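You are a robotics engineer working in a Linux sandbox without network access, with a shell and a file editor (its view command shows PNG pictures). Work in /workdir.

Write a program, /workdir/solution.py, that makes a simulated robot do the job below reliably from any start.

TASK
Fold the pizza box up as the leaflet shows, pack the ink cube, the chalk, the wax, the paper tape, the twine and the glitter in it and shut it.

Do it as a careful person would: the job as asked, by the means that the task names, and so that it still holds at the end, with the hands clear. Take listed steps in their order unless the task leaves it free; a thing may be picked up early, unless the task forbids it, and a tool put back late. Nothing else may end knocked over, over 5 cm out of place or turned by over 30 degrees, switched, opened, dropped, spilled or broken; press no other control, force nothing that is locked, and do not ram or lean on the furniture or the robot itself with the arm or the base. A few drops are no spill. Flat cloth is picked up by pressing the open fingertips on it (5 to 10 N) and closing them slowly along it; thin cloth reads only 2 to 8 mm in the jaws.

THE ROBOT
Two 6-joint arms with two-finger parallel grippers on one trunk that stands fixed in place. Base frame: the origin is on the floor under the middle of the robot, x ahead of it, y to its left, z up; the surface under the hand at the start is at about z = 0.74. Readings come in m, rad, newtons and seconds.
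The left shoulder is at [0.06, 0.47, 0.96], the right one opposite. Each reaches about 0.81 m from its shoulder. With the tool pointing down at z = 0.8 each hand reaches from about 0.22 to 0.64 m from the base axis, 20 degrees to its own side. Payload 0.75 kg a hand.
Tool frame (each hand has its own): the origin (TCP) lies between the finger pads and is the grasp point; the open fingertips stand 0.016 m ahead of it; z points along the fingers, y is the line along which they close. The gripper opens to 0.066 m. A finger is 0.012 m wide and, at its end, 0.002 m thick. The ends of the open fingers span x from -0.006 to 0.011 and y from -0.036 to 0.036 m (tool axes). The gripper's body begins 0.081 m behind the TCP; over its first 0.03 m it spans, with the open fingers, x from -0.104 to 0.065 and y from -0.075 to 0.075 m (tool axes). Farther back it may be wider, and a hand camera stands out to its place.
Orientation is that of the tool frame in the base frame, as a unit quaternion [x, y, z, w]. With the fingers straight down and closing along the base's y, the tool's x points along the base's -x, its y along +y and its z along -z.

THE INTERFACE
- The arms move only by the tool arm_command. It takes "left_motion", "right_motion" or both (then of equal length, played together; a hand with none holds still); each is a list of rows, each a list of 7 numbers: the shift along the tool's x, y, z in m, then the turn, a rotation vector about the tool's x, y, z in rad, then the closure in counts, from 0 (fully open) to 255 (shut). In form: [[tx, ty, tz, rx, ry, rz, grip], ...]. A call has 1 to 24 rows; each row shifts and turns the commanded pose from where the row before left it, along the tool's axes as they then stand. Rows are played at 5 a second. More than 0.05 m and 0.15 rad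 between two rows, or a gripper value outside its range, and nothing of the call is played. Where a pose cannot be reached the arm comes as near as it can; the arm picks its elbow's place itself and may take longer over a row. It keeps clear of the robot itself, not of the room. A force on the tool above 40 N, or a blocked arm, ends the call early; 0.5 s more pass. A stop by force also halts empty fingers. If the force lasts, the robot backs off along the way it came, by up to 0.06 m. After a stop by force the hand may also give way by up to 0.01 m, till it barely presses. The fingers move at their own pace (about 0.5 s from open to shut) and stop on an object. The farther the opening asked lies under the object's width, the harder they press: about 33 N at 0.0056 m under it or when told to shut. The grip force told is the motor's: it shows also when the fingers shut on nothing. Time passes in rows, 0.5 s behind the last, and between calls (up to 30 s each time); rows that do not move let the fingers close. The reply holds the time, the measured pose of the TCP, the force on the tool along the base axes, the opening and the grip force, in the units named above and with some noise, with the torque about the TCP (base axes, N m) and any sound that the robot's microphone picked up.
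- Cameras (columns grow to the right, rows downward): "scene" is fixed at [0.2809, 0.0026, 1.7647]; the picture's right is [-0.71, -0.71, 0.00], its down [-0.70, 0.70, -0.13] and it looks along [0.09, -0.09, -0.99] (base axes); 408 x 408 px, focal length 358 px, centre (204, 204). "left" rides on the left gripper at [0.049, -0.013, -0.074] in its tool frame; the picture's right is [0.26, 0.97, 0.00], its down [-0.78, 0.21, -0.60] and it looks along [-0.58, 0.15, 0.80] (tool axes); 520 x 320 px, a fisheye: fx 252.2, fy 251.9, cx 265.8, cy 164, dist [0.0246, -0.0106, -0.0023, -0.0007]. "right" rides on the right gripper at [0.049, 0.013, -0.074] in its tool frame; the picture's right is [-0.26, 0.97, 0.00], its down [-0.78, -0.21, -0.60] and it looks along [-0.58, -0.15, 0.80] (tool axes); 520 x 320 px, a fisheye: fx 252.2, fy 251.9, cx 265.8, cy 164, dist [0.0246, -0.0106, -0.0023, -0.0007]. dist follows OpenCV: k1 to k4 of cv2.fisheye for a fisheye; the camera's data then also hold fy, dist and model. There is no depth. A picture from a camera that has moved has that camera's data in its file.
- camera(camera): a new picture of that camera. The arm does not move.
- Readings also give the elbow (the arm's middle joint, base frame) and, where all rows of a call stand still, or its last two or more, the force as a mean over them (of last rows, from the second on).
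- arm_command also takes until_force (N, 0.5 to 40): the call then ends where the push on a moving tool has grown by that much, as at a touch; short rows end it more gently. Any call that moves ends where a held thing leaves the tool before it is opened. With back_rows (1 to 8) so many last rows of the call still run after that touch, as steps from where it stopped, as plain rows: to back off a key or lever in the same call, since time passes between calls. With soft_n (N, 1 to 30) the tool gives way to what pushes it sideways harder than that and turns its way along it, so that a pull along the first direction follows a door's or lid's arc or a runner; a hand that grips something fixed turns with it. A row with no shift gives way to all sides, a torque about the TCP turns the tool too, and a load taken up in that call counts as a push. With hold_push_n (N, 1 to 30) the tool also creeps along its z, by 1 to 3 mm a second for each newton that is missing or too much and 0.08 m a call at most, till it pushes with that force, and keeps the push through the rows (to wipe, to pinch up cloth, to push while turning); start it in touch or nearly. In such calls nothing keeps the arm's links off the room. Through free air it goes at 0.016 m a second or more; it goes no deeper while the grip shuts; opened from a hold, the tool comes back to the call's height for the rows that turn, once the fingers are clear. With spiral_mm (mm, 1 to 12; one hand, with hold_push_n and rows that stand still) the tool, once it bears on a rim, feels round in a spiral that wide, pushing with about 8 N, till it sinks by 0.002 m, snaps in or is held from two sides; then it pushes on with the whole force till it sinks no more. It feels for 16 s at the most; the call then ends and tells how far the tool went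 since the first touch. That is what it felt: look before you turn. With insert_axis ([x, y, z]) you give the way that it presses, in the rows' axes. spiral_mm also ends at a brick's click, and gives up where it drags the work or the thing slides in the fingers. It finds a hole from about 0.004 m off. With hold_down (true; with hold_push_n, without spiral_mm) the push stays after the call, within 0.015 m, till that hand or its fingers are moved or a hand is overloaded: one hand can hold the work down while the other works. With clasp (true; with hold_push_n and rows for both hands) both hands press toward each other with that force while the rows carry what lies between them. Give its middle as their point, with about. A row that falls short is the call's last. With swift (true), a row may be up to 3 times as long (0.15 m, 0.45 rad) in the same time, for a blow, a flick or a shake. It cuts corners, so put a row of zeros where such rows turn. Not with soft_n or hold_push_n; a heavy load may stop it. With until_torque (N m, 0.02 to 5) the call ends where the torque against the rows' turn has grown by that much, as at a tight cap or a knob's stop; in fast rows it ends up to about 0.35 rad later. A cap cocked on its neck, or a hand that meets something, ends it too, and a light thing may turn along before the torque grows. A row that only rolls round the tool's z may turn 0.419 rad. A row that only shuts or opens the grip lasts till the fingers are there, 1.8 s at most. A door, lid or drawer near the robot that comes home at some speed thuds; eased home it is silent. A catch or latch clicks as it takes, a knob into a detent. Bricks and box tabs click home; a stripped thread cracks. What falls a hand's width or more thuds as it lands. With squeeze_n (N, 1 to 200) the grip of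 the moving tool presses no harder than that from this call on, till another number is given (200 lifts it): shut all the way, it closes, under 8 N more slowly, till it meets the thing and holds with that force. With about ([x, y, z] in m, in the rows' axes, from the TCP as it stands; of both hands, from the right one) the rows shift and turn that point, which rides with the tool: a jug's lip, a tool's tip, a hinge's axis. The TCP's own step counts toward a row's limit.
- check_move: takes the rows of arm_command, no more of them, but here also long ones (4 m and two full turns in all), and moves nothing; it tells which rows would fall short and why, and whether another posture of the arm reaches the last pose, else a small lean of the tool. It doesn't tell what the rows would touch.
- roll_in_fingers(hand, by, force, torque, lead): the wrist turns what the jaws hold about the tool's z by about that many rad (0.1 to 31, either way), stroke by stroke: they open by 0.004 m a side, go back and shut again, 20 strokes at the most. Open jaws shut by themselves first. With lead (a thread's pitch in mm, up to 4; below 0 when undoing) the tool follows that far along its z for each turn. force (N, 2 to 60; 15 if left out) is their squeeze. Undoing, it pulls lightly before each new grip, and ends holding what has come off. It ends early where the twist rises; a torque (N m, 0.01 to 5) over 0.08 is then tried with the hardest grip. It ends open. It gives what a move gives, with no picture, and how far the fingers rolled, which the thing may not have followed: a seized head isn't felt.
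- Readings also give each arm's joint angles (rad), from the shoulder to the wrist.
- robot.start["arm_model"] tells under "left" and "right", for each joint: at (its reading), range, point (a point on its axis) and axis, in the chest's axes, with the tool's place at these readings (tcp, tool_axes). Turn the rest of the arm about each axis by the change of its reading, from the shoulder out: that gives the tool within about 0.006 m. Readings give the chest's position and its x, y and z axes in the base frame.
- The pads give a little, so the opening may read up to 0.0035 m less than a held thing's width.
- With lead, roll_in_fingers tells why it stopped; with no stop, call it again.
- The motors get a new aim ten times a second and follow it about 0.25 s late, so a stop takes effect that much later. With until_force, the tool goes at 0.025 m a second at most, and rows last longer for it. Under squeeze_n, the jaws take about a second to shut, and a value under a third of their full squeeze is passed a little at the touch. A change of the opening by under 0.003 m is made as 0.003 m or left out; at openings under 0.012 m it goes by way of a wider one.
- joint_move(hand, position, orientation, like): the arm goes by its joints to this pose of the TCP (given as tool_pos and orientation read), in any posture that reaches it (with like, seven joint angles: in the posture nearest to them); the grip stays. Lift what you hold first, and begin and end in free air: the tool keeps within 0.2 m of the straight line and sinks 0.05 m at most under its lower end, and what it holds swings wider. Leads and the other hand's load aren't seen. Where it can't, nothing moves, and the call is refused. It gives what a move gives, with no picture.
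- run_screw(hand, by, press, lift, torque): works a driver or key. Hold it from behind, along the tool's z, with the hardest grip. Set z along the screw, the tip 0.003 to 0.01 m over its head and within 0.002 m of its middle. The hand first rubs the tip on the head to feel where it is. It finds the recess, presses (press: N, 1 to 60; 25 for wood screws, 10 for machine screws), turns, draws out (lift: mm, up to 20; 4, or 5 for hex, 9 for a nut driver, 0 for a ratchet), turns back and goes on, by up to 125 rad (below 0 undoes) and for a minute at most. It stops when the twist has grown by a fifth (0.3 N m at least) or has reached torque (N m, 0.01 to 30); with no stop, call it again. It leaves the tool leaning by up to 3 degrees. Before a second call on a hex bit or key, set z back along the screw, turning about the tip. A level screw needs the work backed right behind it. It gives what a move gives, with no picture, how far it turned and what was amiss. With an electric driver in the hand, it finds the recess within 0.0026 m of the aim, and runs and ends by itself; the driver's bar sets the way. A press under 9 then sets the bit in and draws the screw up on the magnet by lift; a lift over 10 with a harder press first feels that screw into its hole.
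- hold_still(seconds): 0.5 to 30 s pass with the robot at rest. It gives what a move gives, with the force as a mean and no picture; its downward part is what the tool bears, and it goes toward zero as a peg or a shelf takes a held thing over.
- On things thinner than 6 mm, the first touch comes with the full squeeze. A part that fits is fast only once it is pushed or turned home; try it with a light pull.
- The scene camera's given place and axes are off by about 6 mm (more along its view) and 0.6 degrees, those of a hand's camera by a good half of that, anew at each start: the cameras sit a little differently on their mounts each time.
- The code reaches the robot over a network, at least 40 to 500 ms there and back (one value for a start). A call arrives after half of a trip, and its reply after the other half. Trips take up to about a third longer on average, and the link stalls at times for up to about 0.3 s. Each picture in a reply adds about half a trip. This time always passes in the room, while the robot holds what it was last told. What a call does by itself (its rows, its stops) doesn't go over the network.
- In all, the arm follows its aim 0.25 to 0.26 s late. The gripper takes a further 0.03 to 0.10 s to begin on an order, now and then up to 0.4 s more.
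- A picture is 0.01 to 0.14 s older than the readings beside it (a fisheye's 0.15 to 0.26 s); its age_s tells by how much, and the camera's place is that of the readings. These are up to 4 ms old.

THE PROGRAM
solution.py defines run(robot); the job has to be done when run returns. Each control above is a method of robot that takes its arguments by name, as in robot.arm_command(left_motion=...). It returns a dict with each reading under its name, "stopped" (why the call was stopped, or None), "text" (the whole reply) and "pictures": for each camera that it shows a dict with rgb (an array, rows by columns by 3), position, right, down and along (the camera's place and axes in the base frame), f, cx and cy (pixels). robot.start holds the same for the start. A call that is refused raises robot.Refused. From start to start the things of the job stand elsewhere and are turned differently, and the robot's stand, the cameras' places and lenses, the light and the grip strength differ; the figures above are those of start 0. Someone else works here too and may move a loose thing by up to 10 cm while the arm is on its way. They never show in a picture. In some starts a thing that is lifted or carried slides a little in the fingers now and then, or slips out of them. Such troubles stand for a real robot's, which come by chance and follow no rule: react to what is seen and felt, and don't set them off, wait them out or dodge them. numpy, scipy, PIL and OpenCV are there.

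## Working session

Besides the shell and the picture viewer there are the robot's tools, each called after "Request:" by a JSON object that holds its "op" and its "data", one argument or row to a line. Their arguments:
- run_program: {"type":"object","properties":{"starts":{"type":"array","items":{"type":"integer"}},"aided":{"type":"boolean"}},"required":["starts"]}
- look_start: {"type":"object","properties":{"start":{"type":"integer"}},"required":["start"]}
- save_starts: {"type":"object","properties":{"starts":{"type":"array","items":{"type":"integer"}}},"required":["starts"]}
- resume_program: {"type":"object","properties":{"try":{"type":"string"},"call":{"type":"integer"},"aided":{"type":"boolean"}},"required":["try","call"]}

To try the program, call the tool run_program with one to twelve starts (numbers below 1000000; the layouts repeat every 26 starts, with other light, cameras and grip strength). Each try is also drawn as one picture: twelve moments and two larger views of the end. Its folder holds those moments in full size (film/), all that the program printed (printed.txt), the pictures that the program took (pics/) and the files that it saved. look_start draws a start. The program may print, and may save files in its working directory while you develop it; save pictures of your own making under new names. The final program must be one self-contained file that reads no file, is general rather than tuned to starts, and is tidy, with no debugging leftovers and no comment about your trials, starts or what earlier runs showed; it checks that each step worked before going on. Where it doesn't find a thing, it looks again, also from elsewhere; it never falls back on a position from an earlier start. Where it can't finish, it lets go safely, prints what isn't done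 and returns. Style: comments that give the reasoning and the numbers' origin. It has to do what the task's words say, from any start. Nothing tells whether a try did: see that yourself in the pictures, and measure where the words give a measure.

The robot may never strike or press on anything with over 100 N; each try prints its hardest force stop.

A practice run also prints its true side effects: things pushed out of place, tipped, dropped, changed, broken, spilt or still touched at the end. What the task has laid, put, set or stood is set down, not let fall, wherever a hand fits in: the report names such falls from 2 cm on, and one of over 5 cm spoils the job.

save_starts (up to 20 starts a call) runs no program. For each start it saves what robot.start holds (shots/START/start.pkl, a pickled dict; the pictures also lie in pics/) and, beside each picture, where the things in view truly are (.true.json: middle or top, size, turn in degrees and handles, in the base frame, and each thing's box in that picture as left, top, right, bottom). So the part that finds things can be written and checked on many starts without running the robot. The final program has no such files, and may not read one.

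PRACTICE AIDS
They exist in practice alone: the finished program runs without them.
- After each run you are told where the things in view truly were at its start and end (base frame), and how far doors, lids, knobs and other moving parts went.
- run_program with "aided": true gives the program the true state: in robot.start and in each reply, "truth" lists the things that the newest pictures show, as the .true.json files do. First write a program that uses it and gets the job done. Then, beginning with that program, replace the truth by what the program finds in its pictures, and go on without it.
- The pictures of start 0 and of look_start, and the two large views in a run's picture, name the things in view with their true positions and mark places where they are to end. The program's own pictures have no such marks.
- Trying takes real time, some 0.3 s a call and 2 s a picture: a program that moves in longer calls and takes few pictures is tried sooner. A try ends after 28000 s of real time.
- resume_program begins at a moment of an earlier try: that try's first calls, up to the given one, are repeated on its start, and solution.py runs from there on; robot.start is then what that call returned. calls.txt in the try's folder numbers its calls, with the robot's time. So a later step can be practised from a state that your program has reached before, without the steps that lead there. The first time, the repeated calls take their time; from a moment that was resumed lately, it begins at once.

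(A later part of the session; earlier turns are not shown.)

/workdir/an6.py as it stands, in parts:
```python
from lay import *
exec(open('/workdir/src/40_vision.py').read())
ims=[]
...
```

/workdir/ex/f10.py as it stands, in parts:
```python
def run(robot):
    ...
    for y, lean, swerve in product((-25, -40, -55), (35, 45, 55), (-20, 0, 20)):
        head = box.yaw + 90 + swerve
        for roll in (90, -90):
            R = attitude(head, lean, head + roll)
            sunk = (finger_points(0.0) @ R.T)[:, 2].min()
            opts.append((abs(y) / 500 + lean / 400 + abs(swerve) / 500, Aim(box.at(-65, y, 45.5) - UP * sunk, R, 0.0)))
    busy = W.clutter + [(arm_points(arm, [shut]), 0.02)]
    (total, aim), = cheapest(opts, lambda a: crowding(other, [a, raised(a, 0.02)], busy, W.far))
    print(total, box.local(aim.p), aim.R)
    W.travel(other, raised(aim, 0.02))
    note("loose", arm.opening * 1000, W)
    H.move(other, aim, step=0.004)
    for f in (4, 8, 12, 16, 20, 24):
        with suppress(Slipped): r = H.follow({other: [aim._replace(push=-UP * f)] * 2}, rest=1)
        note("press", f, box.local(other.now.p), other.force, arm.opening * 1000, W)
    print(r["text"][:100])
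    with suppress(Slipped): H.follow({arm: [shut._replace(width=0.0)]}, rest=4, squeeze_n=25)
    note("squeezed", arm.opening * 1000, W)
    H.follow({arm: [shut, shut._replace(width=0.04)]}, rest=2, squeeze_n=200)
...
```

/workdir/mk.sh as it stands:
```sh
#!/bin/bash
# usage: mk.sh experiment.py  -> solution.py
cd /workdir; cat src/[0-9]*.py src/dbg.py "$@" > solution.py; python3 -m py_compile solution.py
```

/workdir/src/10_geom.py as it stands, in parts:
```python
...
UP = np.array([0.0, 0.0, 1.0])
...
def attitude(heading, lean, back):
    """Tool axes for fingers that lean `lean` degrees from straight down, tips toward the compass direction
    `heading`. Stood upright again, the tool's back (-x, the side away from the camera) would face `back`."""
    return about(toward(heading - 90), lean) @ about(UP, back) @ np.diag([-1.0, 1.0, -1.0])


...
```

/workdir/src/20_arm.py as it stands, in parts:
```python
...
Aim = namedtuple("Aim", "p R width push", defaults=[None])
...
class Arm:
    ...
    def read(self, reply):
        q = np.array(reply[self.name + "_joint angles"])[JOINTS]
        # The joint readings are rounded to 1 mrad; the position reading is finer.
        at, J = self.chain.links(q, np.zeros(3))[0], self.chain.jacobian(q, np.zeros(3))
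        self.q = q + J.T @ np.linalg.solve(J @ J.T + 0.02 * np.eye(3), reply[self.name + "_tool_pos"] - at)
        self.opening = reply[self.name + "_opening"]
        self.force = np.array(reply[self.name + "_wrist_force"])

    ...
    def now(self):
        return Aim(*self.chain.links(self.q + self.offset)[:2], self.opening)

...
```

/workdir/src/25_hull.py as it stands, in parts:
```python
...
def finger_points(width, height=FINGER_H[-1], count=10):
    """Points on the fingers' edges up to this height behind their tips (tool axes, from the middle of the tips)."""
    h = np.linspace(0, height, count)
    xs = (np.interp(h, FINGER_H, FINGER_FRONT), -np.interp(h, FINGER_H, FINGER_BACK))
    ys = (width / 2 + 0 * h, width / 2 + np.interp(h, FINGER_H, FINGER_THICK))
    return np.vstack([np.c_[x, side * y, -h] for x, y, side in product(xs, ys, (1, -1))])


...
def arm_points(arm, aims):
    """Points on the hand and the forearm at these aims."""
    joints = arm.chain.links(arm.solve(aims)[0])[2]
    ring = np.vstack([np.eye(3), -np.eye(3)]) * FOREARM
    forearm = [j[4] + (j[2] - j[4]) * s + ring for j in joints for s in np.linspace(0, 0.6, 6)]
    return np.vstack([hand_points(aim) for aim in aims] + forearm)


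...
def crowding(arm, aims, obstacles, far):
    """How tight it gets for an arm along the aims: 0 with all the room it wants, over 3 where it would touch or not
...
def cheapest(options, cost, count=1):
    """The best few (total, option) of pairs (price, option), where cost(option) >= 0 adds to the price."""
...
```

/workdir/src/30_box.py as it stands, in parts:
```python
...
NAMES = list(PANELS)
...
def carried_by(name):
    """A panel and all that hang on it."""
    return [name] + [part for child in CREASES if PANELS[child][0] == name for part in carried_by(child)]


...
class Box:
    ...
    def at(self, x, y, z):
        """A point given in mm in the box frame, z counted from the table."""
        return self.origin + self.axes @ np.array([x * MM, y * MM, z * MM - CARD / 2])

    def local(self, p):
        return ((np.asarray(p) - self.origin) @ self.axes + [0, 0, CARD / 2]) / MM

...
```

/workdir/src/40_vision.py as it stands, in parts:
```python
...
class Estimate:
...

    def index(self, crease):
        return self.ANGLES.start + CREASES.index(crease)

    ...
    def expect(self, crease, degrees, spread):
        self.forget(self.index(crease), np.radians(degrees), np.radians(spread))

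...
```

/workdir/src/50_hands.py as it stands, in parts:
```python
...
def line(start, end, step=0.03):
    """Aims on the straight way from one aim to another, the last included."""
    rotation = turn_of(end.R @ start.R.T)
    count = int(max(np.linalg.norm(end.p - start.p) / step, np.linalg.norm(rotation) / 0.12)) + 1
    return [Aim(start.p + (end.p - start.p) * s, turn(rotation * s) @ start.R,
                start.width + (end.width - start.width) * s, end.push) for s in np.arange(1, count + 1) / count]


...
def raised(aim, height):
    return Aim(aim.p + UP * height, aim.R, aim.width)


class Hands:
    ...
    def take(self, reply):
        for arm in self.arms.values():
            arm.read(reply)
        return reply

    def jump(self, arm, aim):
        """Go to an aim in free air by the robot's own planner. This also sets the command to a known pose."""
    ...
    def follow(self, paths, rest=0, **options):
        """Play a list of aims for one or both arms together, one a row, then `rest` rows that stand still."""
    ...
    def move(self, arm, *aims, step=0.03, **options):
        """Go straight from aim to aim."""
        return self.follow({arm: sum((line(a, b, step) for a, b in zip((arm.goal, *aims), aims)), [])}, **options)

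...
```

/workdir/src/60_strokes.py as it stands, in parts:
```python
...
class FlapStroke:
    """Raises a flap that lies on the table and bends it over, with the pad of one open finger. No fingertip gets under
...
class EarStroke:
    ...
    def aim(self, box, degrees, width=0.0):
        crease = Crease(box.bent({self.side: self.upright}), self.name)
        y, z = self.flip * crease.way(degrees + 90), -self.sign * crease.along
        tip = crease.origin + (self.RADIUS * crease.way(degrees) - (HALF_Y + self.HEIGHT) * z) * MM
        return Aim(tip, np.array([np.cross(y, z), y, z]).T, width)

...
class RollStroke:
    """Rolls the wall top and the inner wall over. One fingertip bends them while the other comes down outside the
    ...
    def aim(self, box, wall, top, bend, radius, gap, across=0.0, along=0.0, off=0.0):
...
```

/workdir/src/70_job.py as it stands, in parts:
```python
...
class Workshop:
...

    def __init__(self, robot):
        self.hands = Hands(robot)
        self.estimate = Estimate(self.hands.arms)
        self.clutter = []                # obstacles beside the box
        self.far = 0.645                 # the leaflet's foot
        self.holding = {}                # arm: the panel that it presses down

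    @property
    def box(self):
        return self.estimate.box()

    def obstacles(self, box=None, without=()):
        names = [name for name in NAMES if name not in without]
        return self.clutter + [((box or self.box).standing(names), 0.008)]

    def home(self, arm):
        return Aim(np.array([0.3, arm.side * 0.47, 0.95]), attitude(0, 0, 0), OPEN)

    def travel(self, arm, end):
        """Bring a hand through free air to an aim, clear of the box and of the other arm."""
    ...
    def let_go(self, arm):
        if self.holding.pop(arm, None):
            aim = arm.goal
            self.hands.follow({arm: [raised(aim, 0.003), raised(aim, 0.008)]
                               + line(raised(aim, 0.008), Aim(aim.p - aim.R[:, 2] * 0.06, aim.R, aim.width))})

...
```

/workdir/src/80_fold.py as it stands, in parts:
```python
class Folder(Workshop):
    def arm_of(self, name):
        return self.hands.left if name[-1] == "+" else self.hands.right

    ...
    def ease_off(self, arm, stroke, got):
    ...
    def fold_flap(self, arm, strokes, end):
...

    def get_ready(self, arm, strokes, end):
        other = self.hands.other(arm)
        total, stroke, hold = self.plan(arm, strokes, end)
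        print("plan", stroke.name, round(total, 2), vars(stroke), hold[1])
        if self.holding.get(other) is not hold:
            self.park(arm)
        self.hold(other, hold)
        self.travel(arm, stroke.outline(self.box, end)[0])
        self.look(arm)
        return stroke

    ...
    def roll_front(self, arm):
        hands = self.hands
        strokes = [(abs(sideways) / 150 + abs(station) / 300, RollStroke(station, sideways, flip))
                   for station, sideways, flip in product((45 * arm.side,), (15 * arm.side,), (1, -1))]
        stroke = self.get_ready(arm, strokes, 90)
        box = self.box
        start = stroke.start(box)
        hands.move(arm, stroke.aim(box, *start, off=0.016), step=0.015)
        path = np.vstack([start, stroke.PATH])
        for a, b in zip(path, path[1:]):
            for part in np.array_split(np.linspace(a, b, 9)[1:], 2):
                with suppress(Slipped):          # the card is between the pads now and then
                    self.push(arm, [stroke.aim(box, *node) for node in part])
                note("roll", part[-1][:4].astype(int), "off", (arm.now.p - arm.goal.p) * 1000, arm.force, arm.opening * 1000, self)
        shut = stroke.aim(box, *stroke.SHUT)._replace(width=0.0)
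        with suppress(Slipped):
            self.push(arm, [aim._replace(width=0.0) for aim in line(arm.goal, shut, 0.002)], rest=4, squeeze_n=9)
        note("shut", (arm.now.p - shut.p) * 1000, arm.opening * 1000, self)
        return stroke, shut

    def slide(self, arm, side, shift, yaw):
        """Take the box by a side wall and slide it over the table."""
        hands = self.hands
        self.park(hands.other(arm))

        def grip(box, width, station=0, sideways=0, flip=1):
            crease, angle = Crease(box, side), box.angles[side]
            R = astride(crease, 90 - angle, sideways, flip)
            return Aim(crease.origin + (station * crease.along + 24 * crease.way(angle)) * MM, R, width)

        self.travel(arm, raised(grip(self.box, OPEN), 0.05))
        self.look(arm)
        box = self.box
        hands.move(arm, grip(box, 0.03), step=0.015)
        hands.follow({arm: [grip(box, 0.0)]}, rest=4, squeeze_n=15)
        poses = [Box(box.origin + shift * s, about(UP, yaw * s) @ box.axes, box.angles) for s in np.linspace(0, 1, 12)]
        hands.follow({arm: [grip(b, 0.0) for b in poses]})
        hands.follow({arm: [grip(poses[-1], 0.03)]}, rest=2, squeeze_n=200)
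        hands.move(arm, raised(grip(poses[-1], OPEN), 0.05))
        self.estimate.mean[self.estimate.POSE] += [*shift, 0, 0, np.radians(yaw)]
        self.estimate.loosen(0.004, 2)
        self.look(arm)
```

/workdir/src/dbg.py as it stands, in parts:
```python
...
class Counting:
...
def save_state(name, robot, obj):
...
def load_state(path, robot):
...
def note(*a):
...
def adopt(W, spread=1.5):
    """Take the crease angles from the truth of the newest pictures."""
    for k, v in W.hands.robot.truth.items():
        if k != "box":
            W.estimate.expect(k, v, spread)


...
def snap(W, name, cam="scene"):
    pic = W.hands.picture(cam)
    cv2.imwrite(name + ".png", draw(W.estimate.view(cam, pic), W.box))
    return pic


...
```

View /workdir/runs/057_start0/film.png

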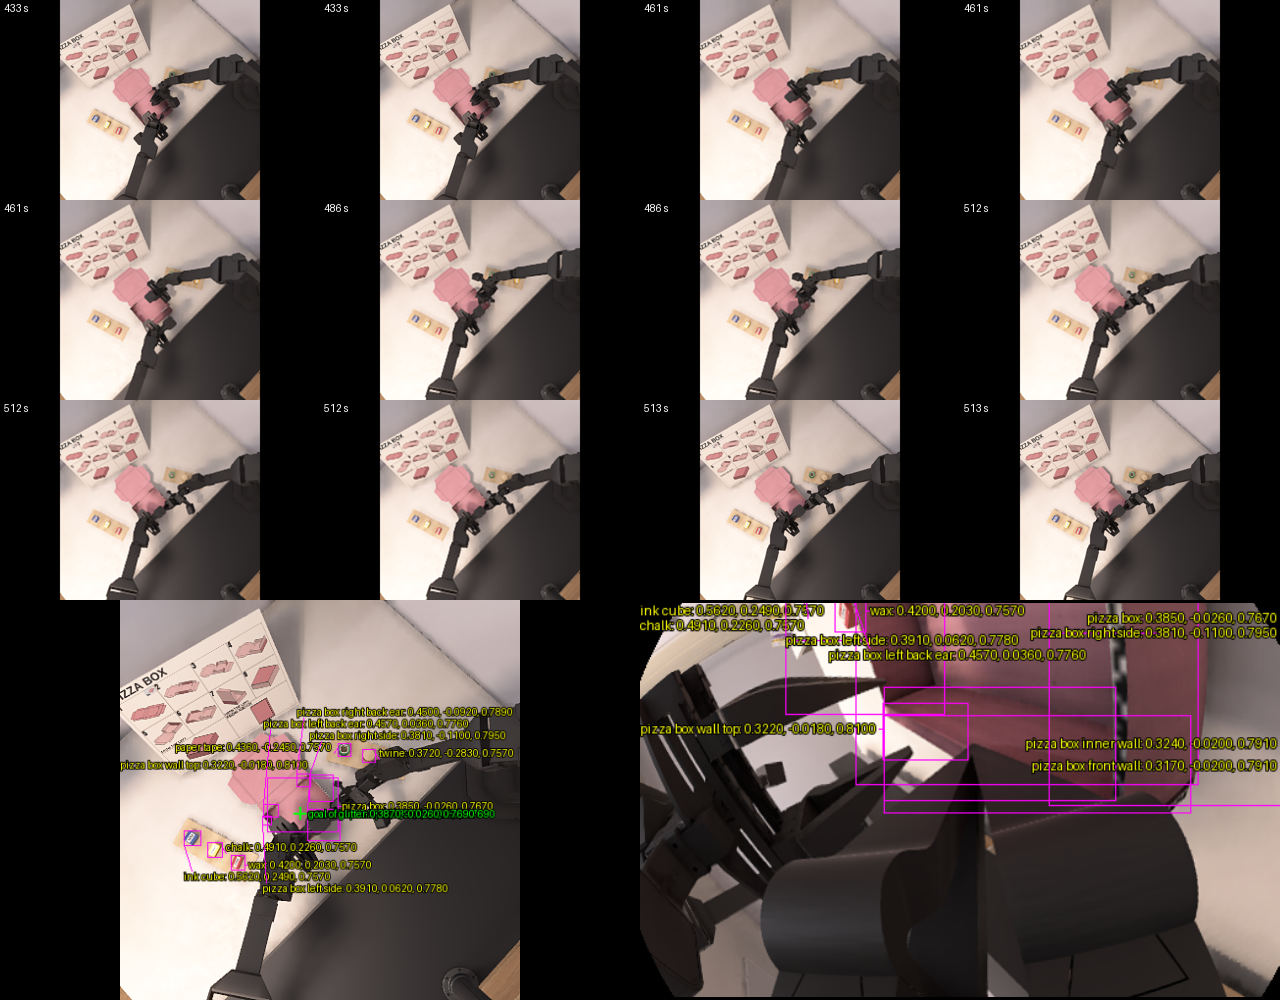

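```bash
cd /workdir && cat runs/057_start0/printed.txt | cut -c1-220; ls start0/pics; ls v | head -50
```

```text
plan front 0.72 {'station': 45, 'sideways': 15, 'flip': -1} (20, -40)
[183] roll [66 40  6 25] off [-0.9 -0.9  0. ] [  6.4 -12.1  -3.7] 0.0 | T: front=70 top=34 inner=4 side+=81 fe+=87 side-=80 fe-=86 be-=86 [391. -20.  -4.   0.]
[184] roll [86 52 10 25] off [-0.4  2.5 -0.9] [ 0.2 -2.2  7. ] 44.6 | T: front=88 top=49 inner=9 side+=81 fe+=92 side-=80 fe-=93 be-=86 [391. -20.  -4.   0.]
[185] roll [87 53 20 25] off [ 0.9  2.8 -1.1] [-3.6  5.8  8. ] 44.6 | T: front=92 top=54 inner=11 side+=81 fe+=100 side-=80 fe-=101 be-=86 [391. -20.  -4.   0.]
[186] roll [88 55 30 26] off [ 0.5  1.9 -0.7] [-4.2  7.9 10. ] 44.8 | T: front=92 top=55 inner=23 side+=81 fe+=104 side-=80 fe-=103 be-=86 [390. -21.  -4.   0.]
[187] roll [88 51 47 26] off [0.1 1.  0.2] [-2.8  4.2 15.1] 44.6 | T: front=92 top=52 inner=40 side+=81 fe+=103 side-=81 fe-=102 be-=86 [390. -21.  -4.   0.]
[188] roll [89 48 65 26] off [-3.7  1.4 -4.1] [-3.7  8.1  9.7] 42.2 | T: front=91 top=45 inner=78 side+=82 fe+=95 side-=82 fe-=95 be-=86 [390. -21.  -4.   0.]
[189] roll [89 50 76 26] off [-2.3  0.9 -0.5] [-3.7  7.9  9.1] 37.2 | T: front=90 top=47 inner=82 side+=83 fe+=93 side-=83 fe-=93 be-=86 [390. -21.  -4.   0.]
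[190] roll [89 52 88 26] off [0.3 0.2 2.8] [-3.1  8.   6.9] 30.4 | T: front=88 top=50 inner=85 side+=83 fe+=90 side-=83 fe-=90 be-=86 [390. -21.  -4.   0.]
[191] shut [ 5.1 -0.9  6.4] 20.8 | T: front=88 top=50 inner=99 side+=84 fe+=89 side-=84 fe-=89 be-=86 [390. -21.  -4.   0.]
0.21750000000000003 [-65.  -40.   47.1] [[ 1.  -0.   0.1]
 [-0.1 -0.6  0.8]
 [ 0.  -0.8 -0.6]]
[195] loose 11.0 | T: front=90 top=51 inner=121 side+=87 fe+=90 be+=86 side-=87 fe-=90 be-=86 [391. -22.  -4.   0.]
[197] press 4 [-64.5 -38.2  46.4] [-0.5 -1.8  9.8] 10.8 | T: front=90 top=52 inner=121 side+=87 fe+=90 be+=86 side-=87 fe-=90 be-=86 [391. -22.  -4.   0.]
[198] press 8 [-64.2 -38.3  45.5] [-0.5 -0.2 13.5] 9.8 | T: front=91 top=54 inner=122 side+=87 fe+=90 be+=86 side-=87 fe-=90 be-=86 [391. -22.  -4.   0.]
[199] press 12 [-64.  -38.4  45.1] [ 1.4  5.3 18.4] 8.6 | T: front=91 top=57 inner=121 side+=87 fe+=90 be+=86 side-=87 fe-=90 be-=86 [391. -22.  -4.   0.]
[200] press 16 [-64.  -38.7  44.3] [-2.5  1.2 27.2] 8.4 | T: front=90 top=62 inner=118 side+=87 fe+=90 be+=86 side-=87 fe-=90 be-=86 [391. -22.  -4.   1.]
[201] press 20 [-64.8 -39.2  42.8] [ 0.7  7.6 29.6] 9.0 | T: front=90 top=80 inner=101 side+=88 fe+=90 be+=86 side-=88 fe-=90 be-=86 [391. -23.  -4.   2.]
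   !! call 202 heard: click, click
   !! call 202 heard : click, click
[202] press 24 [-64.8 -39.3  42. ] [ 1.9 10.4 34.2] 9.0 | T: front=90 top=85 inner=95 side+=89 fe+=90 be+=86 side-=89 fe-=90 be-=86 [390. -23.  -4.   2.]
t: 506.1
left_tool_pos: [0.3252, 0.0184, 0.7751]
left_orientation: [0.729, 0.672, -0.089, 0.097]
lef
[203] squeezed 8.6 | T: front=90 top=90 inner=91 side+=89 fe+=90 be+=86 side-=89 fe-=90 be-=86 [390. -24.  -4.   1.]
[204] open | T: front=90 top=92 inner=89 side+=89 fe+=90 be+=86 side-=89 fe-=90 be-=86 [390. -24.  -4.   1.]
[207] rest | T: front=89 top=89 inner=90 side+=89 fe+=90 be+=86 side-=89 fe-=90 [385. -26.  -3.   7.]
checkpoint rolled call 207
000_left.json
000_left.png
000_right.json
000_right.png
000_scene.json
000_scene.png
a.png
all.png
blank.png
m.png
m2.png
s0.png
s1.png
```

View /workdir/start0/pics/000_scene.png

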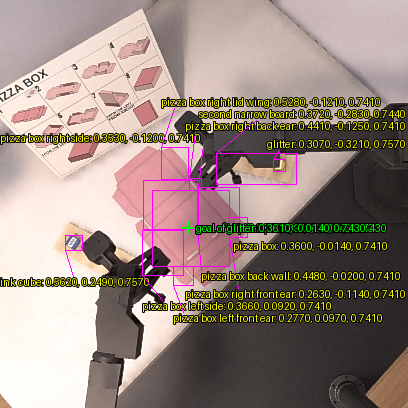

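```bash
cd /workdir && python3 - <<'E'
import re
p='src/50_hands.py'; s=open(p).read()
s=s.replace("""        for arm in self.arms.values():
            arm.read(reply)
        return reply
""","""        for arm in self.arms.values():
            arm.read(reply)
        self.heard += reply.get("heard") or ""
        return reply
""")
open(p,'w').write(s)
p='src/80_fold.py'; s=open(p).read()
s=s.replace("""        return stroke, shut

""","""        return stroke, shut

    def latch(self, arm, shut):
        \"\"\"Press the ridge of the pinched wall flat with the other hand, which drives the tabs into their slots.\"\"\"
        hands, other = self.hands, self.hands.other(arm)
        self.let_go(other)
        for name, angle in zip(carried_by("front"), RollStroke.SHUT):
            self.estimate.expect(name, angle, 1)
        box, options = self.box, []
        for y, lean, swerve, roll in product((25, 40, 55), (35, 45, 55), (-20, 0, 20), (90, -90)):
            heading = box.yaw + 90 * arm.side + swerve
            R = attitude(heading, lean, heading + roll)
            sunk = (finger_points(0.0) @ R.T)[:, 2].min()
            options.append((y / 500 + lean / 400 + abs(swerve) / 500,
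                            Aim(box.at(-65, -y * arm.side, 45.5) - UP * sunk, R, 0.0)))
        busy = self.clutter + [(arm_points(arm, [shut]), 0.02)]
        (total, aim), = cheapest(options, lambda a: crowding(other, [a, raised(a, 0.02)], busy, self.far))
        self.travel(other, raised(aim, 0.02))
        hands.move(other, aim, step=0.004)
        hands.heard = ""
        for force in (5, 10, 14, 16, 18, 20, 22, 24, 26):
            with suppress(Slipped):
                hands.follow({other: [aim._replace(push=force * (0.2 * box.axes[:, 0] - UP))] * 2}, rest=1)
            note("press", force, box.local(other.now.p), other.force, arm.opening * 1000, self)
            if hands.heard.count("click") >= 2:
                break
        # The thin fingertips dig into the card, so they come out along their own length.
        touch = Aim(other.now.p, aim.R, 0.0)
        out = Aim(touch.p - 0.02 * aim.R[:, 2], aim.R, 0.0)
        hands.follow({other: [touch] + line(touch, out, 0.003) + line(out, raised(out, 0.03))})
        note("out", self)
        hands.follow({arm: [shut, shut._replace(width=0.04)]}, rest=2, squeeze_n=200)
        hands.move(arm, raised(arm.goal, 0.05))
        for name in NAMES[1:4] + ["side+", "side-", "front ear+", "front ear-"]:
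            self.estimate.expect(name, 90, 1)

""")
open(p,'w').write(s)
E
cat > ex/f11.py <<'E'
def run(robot):
    robot = Counting(robot)
    W = load_state("/workdir/runs/047_start0/front.pkl", robot); H = W.hands
    arm, other = H.left, H.right
    stroke, shut = W.roll_front(arm)
    save_state("pinched", robot, W)
    W.latch(arm, shut)
    snap(W, "rolled", "left"); note("rest", W)
    save_state("rolled", robot, W)
E
./mk.sh ex/f11.py
```

```text
(no output)
```

Request:
{"op": "resume_program", "data": {
  "try": "047_start0",
  "call": 171,
  "aided": true
}}

```text
start 0: the program ran to its end; ended at 514 s after 35 calls; force stops 0; side effects: kit box roll is still touched; picture: runs/058_start0/film.png
truly, at the start (base frame, m): pizza box middle [0.36, -0.014, 0.741], turned -94.0 degrees; ink cube middle [0.562, 0.249, 0.757], turned 103.0 degrees; pizza box inside top [0.361, -0.014, 0.743], turned -94.0 degrees; chalk middle [0.491, 0.226, 0.757], turned 108.0 degrees; wax middle [0.42, 0.203, 0.757], turned 113.0 degrees; paper tape middle [0.436, -0.245, 0.757], turned 116.0 degrees; twine middle [0.372, -0.283, 0.757], turned 121.0 degrees; glitter middle [0.307, -0.321, 0.757], turned 126.0 degrees; pizza box right side middle [0.353, -0.12, 0.741], turned to 0.0 degrees (shut 90.0, open 0.0); pizza box right back ear middle [0.441, -0.125, 0.741], turned to 0.0 degrees (shut 90.0, open 0.0); second narrow board middle [0.372, -0.283, 0.744], turned 121.0 degrees; pizza box right front ear middle [0.263, -0.114, 0.741], turned to 0.0 degrees (shut 90.0, open 0.0); pizza box right lid wing middle [0.528, -0.121, 0.741], turned to 0.0 degrees (shut 90.0, open 0.0); pizza box back wall middle [0.448, -0.02, 0.741], turned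 to -0.0 degrees (shut 90.0, open 0.0); pizza box left side middle [0.366, 0.092, 0.741], turned to 0.0 degrees (shut 90.0, open 0.0); pizza box left front ear middle [0.277, 0.097, 0.741], turned to 0.0 degrees (shut 90.0, open 0.0)
truly, at the end (base frame, m): pizza box middle [0.386, -0.048, 0.769], turned -96.0 degrees; ink cube middle [0.562, 0.249, 0.757], turned 103.0 degrees; pizza box inside top [0.388, -0.048, 0.771], turned -96.0 degrees; chalk middle [0.491, 0.226, 0.757], turned 108.0 degrees; wax middle [0.42, 0.203, 0.757], turned 113.0 degrees; paper tape middle [0.436, -0.245, 0.757], turned 116.0 degrees; twine middle [0.372, -0.283, 0.757], turned 121.0 degrees; pizza box left front ear middle [0.331, 0.023, 0.791], turned to 89.5 degrees (shut 90.0, open 0.0); pizza box wall top middle [0.326, -0.037, 0.816], turned to 77.8 degrees (shut 90.0, open 0.0); pizza box inner wall middle [0.328, -0.039, 0.798], turned to 100.9 degrees (shut 90.0, open 0.0); pizza box front wall middle [0.32, -0.038, 0.797], turned to 89.4 degrees (shut 90.0, open 0.0); pizza box left side middle [0.398, 0.04, 0.782], turned to 88.4 degrees (shut 90.0, open 0.0); pizza box right side middle [0.379, -0.133, 0.796], turned to 88.4 degrees (shut 90.0, open 0.0); pizza box right back ear middle [0.448, -0.119, 0.787], turned to 85.6 degrees (shut 90.0, open 0.0); pizza box left back ear middle [0.462, 0.01, 0.776], turned to 85.8 degrees (shut 90.0, open 0.0); pizza box back wall middle [0.474, -0.058, 0.76], turned to 1.3 degrees (shut 90.0, open 0.0)
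truly, parts that move: pizza box right side turns from 90 (shut) to 0 (open) degrees: 0 at the start, 0 to 88.4 on the way, 88.4 at the end; pizza box right back ear turns from 90 (shut) to 0 (open) degrees: 0 at the start, 0 to 85.7 on the way, 85.6 at the end; pizza box right front ear turns from 90 (shut) to 0 (open) degrees: 0 at the start, 0 to 102.4 on the way, 89.5 at the end; pizza box right lid wing turns from 90 (shut) to 0 (open) degrees: 0 at the start, 0 to 0 on the way, -0 at the end; pizza box back wall turns from 90 (shut) to 0 (open) degrees: -0 at the start, -0 to 1.3 on the way, 1.3 at the end; pizza box left side turns from 90 (shut) to 0 (open) degrees: 0 at the start, 0 to 88.4 on the way, 88.4 at the end; pizza box left front ear turns from 90 (shut) to 0 (open) degrees: 0 at the start, 0 to 104.1 on the way, 89.5 at the end; pizza box inner wall turns from 90 (shut) to 0 (open) degrees: 3.4 at the start, 3.4 to 121.4 on the way, 100.9 at the end
 52 10 25] off [ 0.2  2.6 -1.9] [ 0.  -2.7  7.5] 44.4 | T: front=88 top=50 inner=10 side+=81 fe+=93 side-=80 fe-=94 be-=86 [390. -20.  -4.   0.]
[185] roll [87 53 20 25] off [ 1.2  2.5 -1.2] [-3.6  6.2  7.3] 44.6 | T: front=92 top=54 inner=11 side+=81 fe+=101 side-=80 fe-=102 be-=86 [390. -20.  -4.   0.]
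[186] roll [88 55 30 26] off [ 0.8  2.3 -0.9] [-4.4  7.8 10.8] 44.8 | T: front=92 top=55 inner=25 side+=81 fe+=104 side-=80 fe-=102 be-=86 [390. -21.  -4.   0.]
[187] roll [88 51 47 26] off [-0.8  1.8 -0.8] [-6.4 12.4 14.2] 44.6 | T: front=92 top=49 inner=47 side+=81 fe+=102 side-=81 fe-=101 be-=86 [390. -21.  -4.   0.]
[188] roll [89 48 65 26] off [-3.4  1.8 -4.2] [-3.6  7.9 10.2] 42.2 | T: front=91 top=44 inner=78 side+=82 fe+=95 side-=82 fe-=95 be-=86 [390. -21.  -4.   0.]
[189] roll [89 50 76 26] off [-2.4  1.1 -0.8] [-3.   8.   8.3] 37.2 | T: front=90 top=46 inner=82 side+=83 fe+=94 side-=83 fe-=94 be-=86 [390. -21.  -4.   0.]
[190] roll [89 52 88 26] off [0.3 0.5 2.6] [-2.9  9.   7.8] 30.4 | T: front=88 top=50 inner=84 side+=83 fe+=90 side-=83 fe-=90 be-=86 [390. -21.  -4.   0.]
[191] shut [ 4.7 -0.4  5.8] 21.2 | T: front=88 top=50 inner=99 side+=84 fe+=89 side-=84 fe-=89 be-=86 [390. -21.  -4.   0.]
checkpoint pinched call 191
[197] press 5 [-64.3 -38.7  45.7] [-1.6 -0.7 10.7] 9.6 | T: front=91 top=54 inner=121 side+=87 fe+=90 be+=86 side-=87 fe-=90 be-=86 [392. -23.  -4.   0.]
[198] press 10 [-63.8 -38.6  45.2] [-3.1 -0.1 17.8] 8.8 | T: front=91 top=58 inner=120 side+=87 fe+=90 be+=86 side-=87 fe-=90 be-=86 [392. -23.  -4.   0.]
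[199] press 14 [-63.3 -38.7  44.8] [-2.   3.8 21.6] 8.6 | T: front=91 top=61 inner=118 side+=87 fe+=90 be+=86 side-=87 fe-=90 be-=86 [392. -23.  -4.   0.]
[200] press 16 [-63.3 -38.9  44.5] [-6.   1.1 27.5] 8.8 | T: front=90 top=65 inner=114 side+=88 fe+=90 be+=86 side-=88 fe-=90 be-=86 [392. -23.  -4.   0.]
[201] press 18 [-63.4 -39.3  43. ] [-0.9  7.7 25.8] 9.0 | T: front=90 top=79 inner=101 side+=88 fe+=90 be+=86 side-=88 fe-=90 be-=86 [391. -23.  -4.   1.]
   !! call 202 heard: click, click
   !! call 202 heard : click, click
[202] press 20 [-63.2 -39.3  42.8] [-2.1  8.4 29.4] 9.0 | T: front=90 top=80 inner=101 side+=88 fe+=90 be+=86 side-=88 fe-=90 be-=86 [391. -23.  -4.   0.]
[203] out | T: front=90 top=80 inner=101 side+=88 fe+=90 be+=86 side-=88 fe-=90 be-=86 [380. -48.  -5.  13.]
[206] rest | T: front=89 top=78 inner=101 side+=88 fe+=90 be+=86 side-=88 fe-=90 be-=86 [386. -48.  -6.   8.]
checkpoint rolled call 206
```

View /workdir/runs/058_start0/rolled.png

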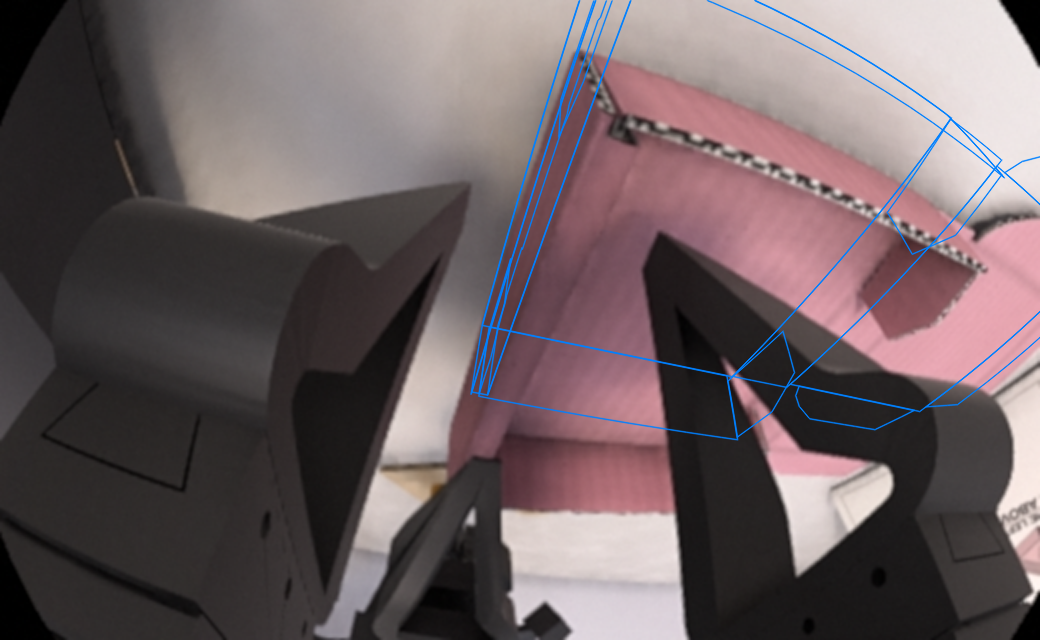

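```bash
cd /workdir; tail -12 runs/058_start0/calls.txt | cut -c1-250; ls runs/058_start0/film
```

```text
195 497.2 s arm_command
196 499.1 s arm_command
197 500.9 s arm_command
198 502.2 s arm_command
199 503.5 s arm_command
200 504.8 s arm_command
201 506.1 s arm_command
202 507.4 s arm_command
203 510.3 s arm_command
204 512.0 s arm_command
205 513.3 s arm_command
206 513.5 s camera
00_433s.png
01_433s.png
02_457s.png
03_457s.png
04_457s.png
05_481s.png
06_481s.png
07_507s.png
08_507s.png
09_507s.png
10_514s.png
11_514s.png
```

```bash
cd /workdir && python3 - <<'E'
p='src/80_fold.py'; s=open(p).read()
a=s.index("        for y, lean, swerve, roll in product((25, 40, 55)"); b=s.index("        busy = self.clutter + [(arm_points(arm, [shut])")
s=s[:a]+"""        for y, lean, across, roll in product((20, 35, 50), (50, 55, 60), (35, 50, 65), (90, -90)):
            heading = box.yaw + (90 - across) * arm.side
            R = attitude(heading, lean, heading + roll)
            flank = finger_points(0.0, 0.015, 2)[1::2] @ R.T
            flank = flank[np.argmin(flank @ (UP + 0.3 * box.axes[:, 0]))]
            options.append((y / 500 + (60 - lean) / 100 + abs(across - 50) / 300,
                            Aim(box.at(-63, -y * arm.side, 45.5) - flank, R, 0.0)))
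"""+s[b:]
a=s.index("        # The thin fingertips dig"); b=s.index("""        note("out", self)""")
s=s[:a]+"""        hands.follow({other: [aim] + line(aim, raised(aim, 0.03), 0.01)})
"""+s[b:]
s=s.replace("""        self.travel(other, raised(aim, 0.02))
""","""        print(total, box.local(aim.p), aim.R)
        self.travel(other, raised(aim, 0.02))
""")
open(p,'w').write(s)
E
cat > ex/f12.py <<'E'
def run(robot):
    robot = Counting(robot)
    W = load_state("/workdir/runs/058_start0/pinched.pkl", robot); H = W.hands
    arm, other = H.left, H.right
    shut = RollStroke(45, 15, -1).aim(W.box, *RollStroke.SHUT)._replace(width=0.0)
    W.latch(arm, shut)
    snap(W, "rolled", "left"); note("rest", W)
    save_state("rolled", robot, W)
E
./mk.sh ex/f12.py
```

```text
(no output)
```

Request:
{"op": "resume_program", "data": {
  "try": "058_start0",
  "call": 191,
  "aided": true
}}

```text
start 0: the program ran to its end; ended at 511 s after 15 calls; force stops 0; side effects: none; picture: runs/059_start0/film.png
truly, at the start (base frame, m): pizza box middle [0.36, -0.014, 0.741], turned -94.0 degrees; ink cube middle [0.562, 0.249, 0.757], turned 103.0 degrees; pizza box inside top [0.361, -0.014, 0.743], turned -94.0 degrees; chalk middle [0.491, 0.226, 0.757], turned 108.0 degrees; wax middle [0.42, 0.203, 0.757], turned 113.0 degrees; paper tape middle [0.436, -0.245, 0.757], turned 116.0 degrees; twine middle [0.372, -0.283, 0.757], turned 121.0 degrees; glitter middle [0.307, -0.321, 0.757], turned 126.0 degrees; pizza box right side middle [0.353, -0.12, 0.741], turned to 0.0 degrees (shut 90.0, open 0.0); pizza box right back ear middle [0.441, -0.125, 0.741], turned to 0.0 degrees (shut 90.0, open 0.0); second narrow board middle [0.372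, -0.283, 0.744], turned 121.0 degrees; pizza box right front ear middle [0.263, -0.114, 0.741], turned to 0.0 degrees (shut 90.0, open 0.0); pizza box right lid wing middle [0.528, -0.121, 0.741], turned to 0.0 degrees (shut 90.0, open 0.0); pizza box back wall middle [0.448, -0.02, 0.741], turned to -0.0 degrees (shut 90.0, open 0.0); pizza box left side middle [0.366, 0.092, 0.741], turned to 0.0 degrees (shut 90.0, open 0.0); pizza box left front ear middle [0.277, 0.097, 0.741], turned to 0.0 degrees (shut 90.0, open 0.0)
truly, at the end (base frame, m): pizza box middle [0.391, -0.024, 0.742], turned -94.0 degrees; ink cube middle [0.562, 0.249, 0.757], turned 103.0 degrees; pizza box inside top [0.393, -0.024, 0.743], turned -94.0 degrees; chalk middle [0.491, 0.226, 0.757], turned 108.0 degrees; wax middle [0.42, 0.203, 0.757], turned 113.0 degrees; paper tape middle [0.436, -0.245, 0.757], turned 116.0 degrees; twine middle [0.372, -0.283, 0.757], turned 121.0 degrees; glitter middle [0.307, -0.321, 0.757], turned 126.0 degrees; pizza box wall top middle [0.325, -0.019, 0.781], turned to 78.3 degrees (shut 90.0, open 0.0); pizza box left front ear middle [0.33, 0.043, 0.762], turned to 89.5 degrees (shut 90.0, open 0.0); pizza box inner wall middle [0.329, -0.02, 0.763], turned to 100.4 degrees (shut 90.0, open 0.0); pizza box front wall middle [0.322, -0.019, 0.761], turned to 89.4 degrees (shut 90.0, open 0.0); pizza box right side middle [0.385, -0.111, 0.761], turned to 88.4 degrees (shut 90.0, open 0.0); pizza box left side middle [0.397, 0.063, 0.761], turned to 88.4 degrees (shut 90.0, open 0.0); pizza box right back ear middle [0.454, -0.094, 0.761], turned to 85.6 degrees (shut 90.0, open 0.0); pizza box left back ear middle [0.463, 0.036, 0.761], turned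 to 85.8 degrees (shut 90.0, open 0.0)
truly, parts that move: pizza box right side turns from 90 (shut) to 0 (open) degrees: 0 at the start, 0 to 88.4 on the way, 88.4 at the end; pizza box right back ear turns from 90 (shut) to 0 (open) degrees: 0 at the start, 0 to 85.7 on the way, 85.6 at the end; pizza box right front ear turns from 90 (shut) to 0 (open) degrees: 0 at the start, 0 to 102.4 on the way, 89.5 at the end; pizza box right lid wing turns from 90 (shut) to 0 (open) degrees: 0 at the start, 0 to 0 on the way, -0 at the end; pizza box back wall turns from 90 (shut) to 0 (open) degrees: -0 at the start, -0 to 0.2 on the way, -0 at the end; pizza box left side turns from 90 (shut) to 0 (open) degrees: 0 at the start, 0 to 88.4 on the way, 88.4 at the end; pizza box left front ear turns from 90 (shut) to 0 (open) degrees: 0 at the start, 0 to 104.1 on the way, 89.5 at the end; pizza box inner wall turns from 90 (shut) to 0 (open) degrees: 3.4 at the start, 3.4 to 122.1 on the way, 100.4 at the end
0.7732521479986905 [-44.6 -45.4  45. ] [[-0.6  0.4  0.7]
 [ 0.8  0.3  0.5]
 [ 0.   0.9 -0.5]]
[197] press 5 [-45.1 -45.   43.3] [-0.2 -0.1  8.4] 10.2 | T: front=91 top=52 inner=122 side+=87 fe+=90 be+=86 side-=87 fe-=90 be-=86 [392. -23.  -4.   0.]
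[198] press 10 [-45.  -45.1  42.6] [ 1.2  1.  16.4] 9.4 | T: front=91 top=55 inner=121 side+=87 fe+=90 be+=86 side-=87 fe-=90 be-=86 [392. -23.  -4.   0.]
[199] press 14 [-44.9 -45.1  42. ] [ 2.3  7.6 21.1] 8.8 | T: front=91 top=59 inner=120 side+=87 fe+=90 be+=86 side-=87 fe-=90 be-=86 [392. -23.  -4.   0.]
[200] press 16 [-45.2 -45.4  41. ] [ 0.5  3.5 26.9] 8.8 | T: front=90 top=67 inner=113 side+=88 fe+=90 be+=86 side-=88 fe-=90 be-=86 [391. -23.  -4.   1.]
[201] press 18 [-45.7 -45.6  40. ] [ 3.6  9.5 24.6] 9.0 | T: front=90 top=77 inner=104 side+=88 fe+=90 be+=86 side-=88 fe-=90 be-=86 [391. -24.  -4.   2.]
   !! call 202 heard: click, click
   !! call 202 heard : click, click
[202] press 20 [-46.  -45.9  39.5] [ 5.   9.1 29.1] 9.0 | T: front=90 top=80 inner=100 side+=88 fe+=90 be+=86 side-=88 fe-=90 be-=86 [391. -24.  -4.   2.]
[203] out | T: front=90 top=80 inner=100 side+=88 fe+=90 be+=86 side-=88 fe-=90 be-=86 [391. -24.  -4.   0.]
[206] rest | T: front=89 top=78 inner=100 side+=88 fe+=90 side-=88 fe-=90 be-=86 [391. -24.  -4.   0.]
checkpoint rolled call 206
```

```bash
cd /workdir && python3 - <<'E'
p='src/80_fold.py'; s=open(p).read()
s=s.replace("""            if hands.heard.count("click") >= 2:
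                break
""","""            if hands.heard.count("click") >= 2:
                break
        with suppress(Slipped):
            hands.follow({arm: [shut]}, rest=4, squeeze_n=25)
        note("squeezed", arm.opening * 1000, other.force, self)
        hands.follow({arm: [shut, shut._replace(width=0.02)]}, rest=2, squeeze_n=200)
        note("opened", arm.opening * 1000, other.force, self)
        for force in (20, 22, 24, 26):
            hands.follow({other: [aim._replace(push=force * (0.2 * box.axes[:, 0] - UP))] * 2}, rest=1)
            note("press", force, box.local(other.now.p), other.force, arm.opening * 1000, self)
            if np.linalg.norm(other.force) > 34:
                break
""")
s=s.replace("""        hands.follow({arm: [shut, shut._replace(width=0.04)]}, rest=2, squeeze_n=200)
        hands.move(arm, raised(arm.goal, 0.05))
        for name in NAMES[1:4]""","""        hands.move(arm, raised(arm.goal, 0.05))
        for name in NAMES[1:4]""")
open(p,'w').write(s)
E
./mk.sh ex/f12.py
```

```text
(no output)
```

Request:
{"op": "resume_program", "data": {
  "try": "058_start0",
  "call": 191,
  "aided": true
}}

```text
start 0: the program ran to its end; ended at 516 s after 18 calls; force stops 0; side effects: none; picture: runs/060_start0/film.png
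truly, at the start (base frame, m): pizza box middle [0.36, -0.014, 0.741], turned -94.0 degrees; ink cube middle [0.562, 0.249, 0.757], turned 103.0 degrees; pizza box inside top [0.361, -0.014, 0.743], turned -94.0 degrees; chalk middle [0.491, 0.226, 0.757], turned 108.0 degrees; wax middle [0.42, 0.203, 0.757], turned 113.0 degrees; paper tape middle [0.436, -0.245, 0.757], turned 116.0 degrees; twine middle [0.372, -0.283, 0.757], turned 121.0 degrees; glitter middle [0.307, -0.321, 0.757], turned 126.0 degrees; pizza box right side middle [0.353, -0.12, 0.741], turned to 0.0 degrees (shut 90.0, open 0.0); pizza box right back ear middle [0.441, -0.125, 0.741], turned to 0.0 degrees (shut 90.0, open 0.0); second narrow board middle [0.372, -0.283, 0.744], turned 121.0 degrees; pizza box right front ear middle [0.263, -0.114, 0.741], turned to 0.0 degrees (shut 90.0, open 0.0); pizza box right lid wing middle [0.528, -0.121, 0.741], turned to 0.0 degrees (shut 90.0, open 0.0); pizza box back wall middle [0.448, -0.02, 0.741], turned to -0.0 degrees (shut 90.0, open 0.0); pizza box left side middle [0.366, 0.092, 0.741], turned to 0.0 degrees (shut 90.0, open 0.0); pizza box left front ear middle [0.277, 0.097, 0.741], turned to 0.0 degrees (shut 90.0, open 0.0)
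truly, at the end (base frame, m): pizza box middle [0.39, -0.025, 0.742], turned -94.0 degrees; ink cube middle [0.562, 0.249, 0.757], turned 103.0 degrees; pizza box inside top [0.392, -0.025, 0.743], turned -94.0 degrees; chalk middle [0.491, 0.226, 0.757], turned 108.0 degrees; wax middle [0.42, 0.203, 0.757], turned 113.0 degrees; paper tape middle [0.436, -0.245, 0.757], turned 116.0 degrees; twine middle [0.372, -0.283, 0.757], turned 121.0 degrees; glitter middle [0.307, -0.321, 0.757], turned 126.0 degrees; pizza box wall top middle [0.324, -0.021, 0.78], turned to 91.8 degrees (shut 90.0, open 0.0); pizza box left front ear middle [0.329, 0.042, 0.761], turned to 89.5 degrees (shut 90.0, open 0.0); pizza box inner wall middle [0.328, -0.021, 0.761], turned to 87.1 degrees (shut 90.0, open 0.0); pizza box front wall middle [0.321, -0.02, 0.761], turned to 89.2 degrees (shut 90.0, open 0.0); pizza box right side middle [0.384, -0.112, 0.761], turned to 89.5 degrees (shut 90.0, open 0.0); pizza box left side middle [0.397, 0.061, 0.761], turned to 89.5 degrees (shut 90.0, open 0.0); pizza box right back ear middle [0.453, -0.094, 0.761], turned to 85.6 degrees (shut 90.0, open 0.0); pizza box left back ear middle [0.462, 0.034, 0.761], turned to 85.8 degrees (shut 90.0, open 0.0)
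truly, parts that move: pizza box right side turns from 90 (shut) to 0 (open) degrees: 0 at the start, 0 to 89.5 on the way, 89.5 at the end; pizza box right back ear turns from 90 (shut) to 0 (open) degrees: 0 at the start, 0 to 85.7 on the way, 85.6 at the end; pizza box right front ear turns from 90 (shut) to 0 (open) degrees: 0 at the start, 0 to 90 on the way, 89.5 at the end; pizza box right lid wing turns from 90 (shut) to 0 (open) degrees: 0 at the start, 0 to 0 on the way, 0 at the end; pizza box back wall turns from 90 (shut) to 0 (open) degrees: -0 at the start, -0 to 0.2 on the way, 0.2 at the end; pizza box left side turns from 90 (shut) to 0 (open) degrees: 0 at the start, 0 to 89.5 on the way, 89.5 at the end; pizza box left front ear turns from 90 (shut) to 0 (open) degrees: 0 at the start, 0 to 90 on the way, 89.5 at the end; pizza box wall top turns from 90 (shut) to 0 (open) degrees: 50.1 at the start, 50.1 to 92.6 on the way, 91.8 at the end
0.7732521479986905 [-44.6 -45.4  45. ] [[-0.6  0.4  0.7]
 [ 0.8  0.3  0.5]
 [ 0.   0.9 -0.5]]
[197] press 5 [-45.2 -45.1  43.2] [ 0.  -1.6  9.9] 10.0 | T: front=91 top=52 inner=122 side+=87 fe+=90 side-=87 fe-=90 be-=86 [392. -23.  -4.   0.]
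[198] press 10 [-45.3 -45.2  42.5] [ 1.3  1.6 16.6] 9.2 | T: front=91 top=55 inner=121 side+=87 fe+=90 side-=87 fe-=90 be-=86 [392. -23.  -4.   0.]
[199] press 14 [-45.1 -45.4  42. ] [ 2.2  7.4 21.1] 8.8 | T: front=91 top=59 inner=120 side+=87 fe+=90 side-=87 fe-=90 be-=86 [391. -23.  -4.   0.]
[200] press 16 [-45.4 -45.6  40.8] [ 0.6  3.4 26.5] 8.8 | T: front=90 top=69 inner=111 side+=88 fe+=90 side-=88 fe-=90 be-=86 [391. -23.  -4.   1.]
[201] press 18 [-45.8 -46.   40.2] [ 2.5  7.  26.1] 9.0 | T: front=90 top=74 inner=106 side+=88 fe+=90 side-=88 fe-=90 be-=86 [391. -24.  -4.   2.]
   !! call 202 heard: click, click
   !! call 202 heard : click, click
[202] press 20 [-46.  -46.   39.5] [ 4.3  7.8 31.5] 9.0 | T: front=90 top=80 inner=100 side+=88 fe+=90 side-=88 fe-=90 be-=86 [391. -24.  -4.   1.]
[203] squeezed 8.6 [ 4.8  7.8 28.7] | T: front=90 top=80 inner=100 side+=88 fe+=90 side-=88 fe-=90 be-=86 [391. -24.  -4.   1.]
[204] opened 19.6 [ 3.1  9.3 28.3] | T: front=90 top=84 inner=96 side+=88 fe+=90 side-=88 fe-=90 be-=86 [391. -25.  -4.   1.]
[205] press 20 [-45.9 -47.2  38.7] [ 4.7  8.3 27.8] 19.6 | T: front=89 top=88 inner=93 side+=89 fe+=90 side-=89 fe-=90 be-=86 [391. -25.  -4.   1.]
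[206] press 22 [-45.4 -47.5  37.8] [ 1.9  6.2 33.6] 19.6 | T: front=90 top=93 inner=88 side+=89 fe+=90 side-=89 fe-=90 be-=86 [390. -25.  -4.   1.]
[207] out | T: front=89 top=92 inner=87 side+=90 fe+=90 side-=90 fe-=90 be-=86 [390. -25.  -4.   0.]
[209] rest | T: front=89 top=92 inner=87 side+=90 fe+=90 side-=90 fe-=90 be-=86 [390. -25.  -4.   0.]
checkpoint rolled call 209
```

```bash
cd /workdir && python3 - <<'E'
p='src/80_fold.py'; s=open(p).read()
a=s.index("""        with suppress(Slipped):
            hands.follow({arm: [shut]}, rest=4, squeeze_n=25)"""); b=s.index("""        hands.follow({other: [aim] + line(aim, raised(aim, 0.03), 0.01)})""")
s=s[:a]+"""        # Without the friction of the pinch the same push seats the tabs fully.
        hands.follow({arm: [shut, shut._replace(width=0.02)]}, rest=2, squeeze_n=200)
        hands.follow({other: [aim._replace(push=force * (0.2 * box.axes[:, 0] - UP))] * 2}, rest=4)
"""+s[b:]
s=s.replace("""    def get_ready(""","""    def fold_wing(self, name, end=165):
        strokes = [(abs(sideways) / 150 + abs(station - 184) / 300, FlapStroke(name, 31, 24, station, sideways, flip))
                   for station, sideways, flip in product((184, 164, 204), (0, -15, 15, -30, 30), (1, -1))]
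        arm = self.arm_of(name)
        self.ease_off(arm, *self.fold_flap(arm, strokes, end))

    def fold_lid_flap(self, arm, end=175):
        strokes = [(abs(sideways) / 150 + abs(station) / 300, FlapStroke("flap", 31, 24, station, sideways, flip))
                   for station, sideways, flip in product((0, -25, 25, -50, 50), (0, -15, 15, -30, 30), (1, -1))]
        self.ease_off(arm, *self.fold_flap(arm, strokes, end))

    def get_ready(""")
open(p,'w').write(s)
p='src/70_job.py'; s=open(p).read()
s=s.replace("""    @property
    def box(self):
        return self.estimate.box()
""","""    @property
    def box(self):
        return self.estimate.believed()
""")
open(p,'w').write(s)
p='src/40_vision.py'; s=open(p).read()
s=s.replace("""    def index(self, crease):""","""    def believed(self):
        key = self.mean.tobytes()
        if getattr(self, "cached", (None,))[0] != key:
            self.cached = key, self.box()
        return self.cached[1]

    def index(self, crease):""")
open(p,'w').write(s)
E
cat > ex/g1.py <<'E'
def run(robot):
    robot = Counting(robot)
    W = load_state("/workdir/runs/060_start0/rolled.pkl", robot); H = W.hands
    W.slide(H.left, "side+", np.array([-0.10, 0, 0]), 0)
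    note("slid", W.box.origin * 1000, W.box.yaw, W)
    save_state("slid", robot, W)
    for m in "+-":
        W.fold_wing("wing" + m)
        snap(W, "wing" + m, W.arm_of(m).name); note("rest", W); adopt(W)
        save_state("wing" + m, robot, W)
    W.fold_lid_flap(H.right)
    snap(W, "flap", "right"); note("rest", W); adopt(W)
    save_state("flap", robot, W)
E
./mk.sh ex/g1.py
```

```text
(no output)
```

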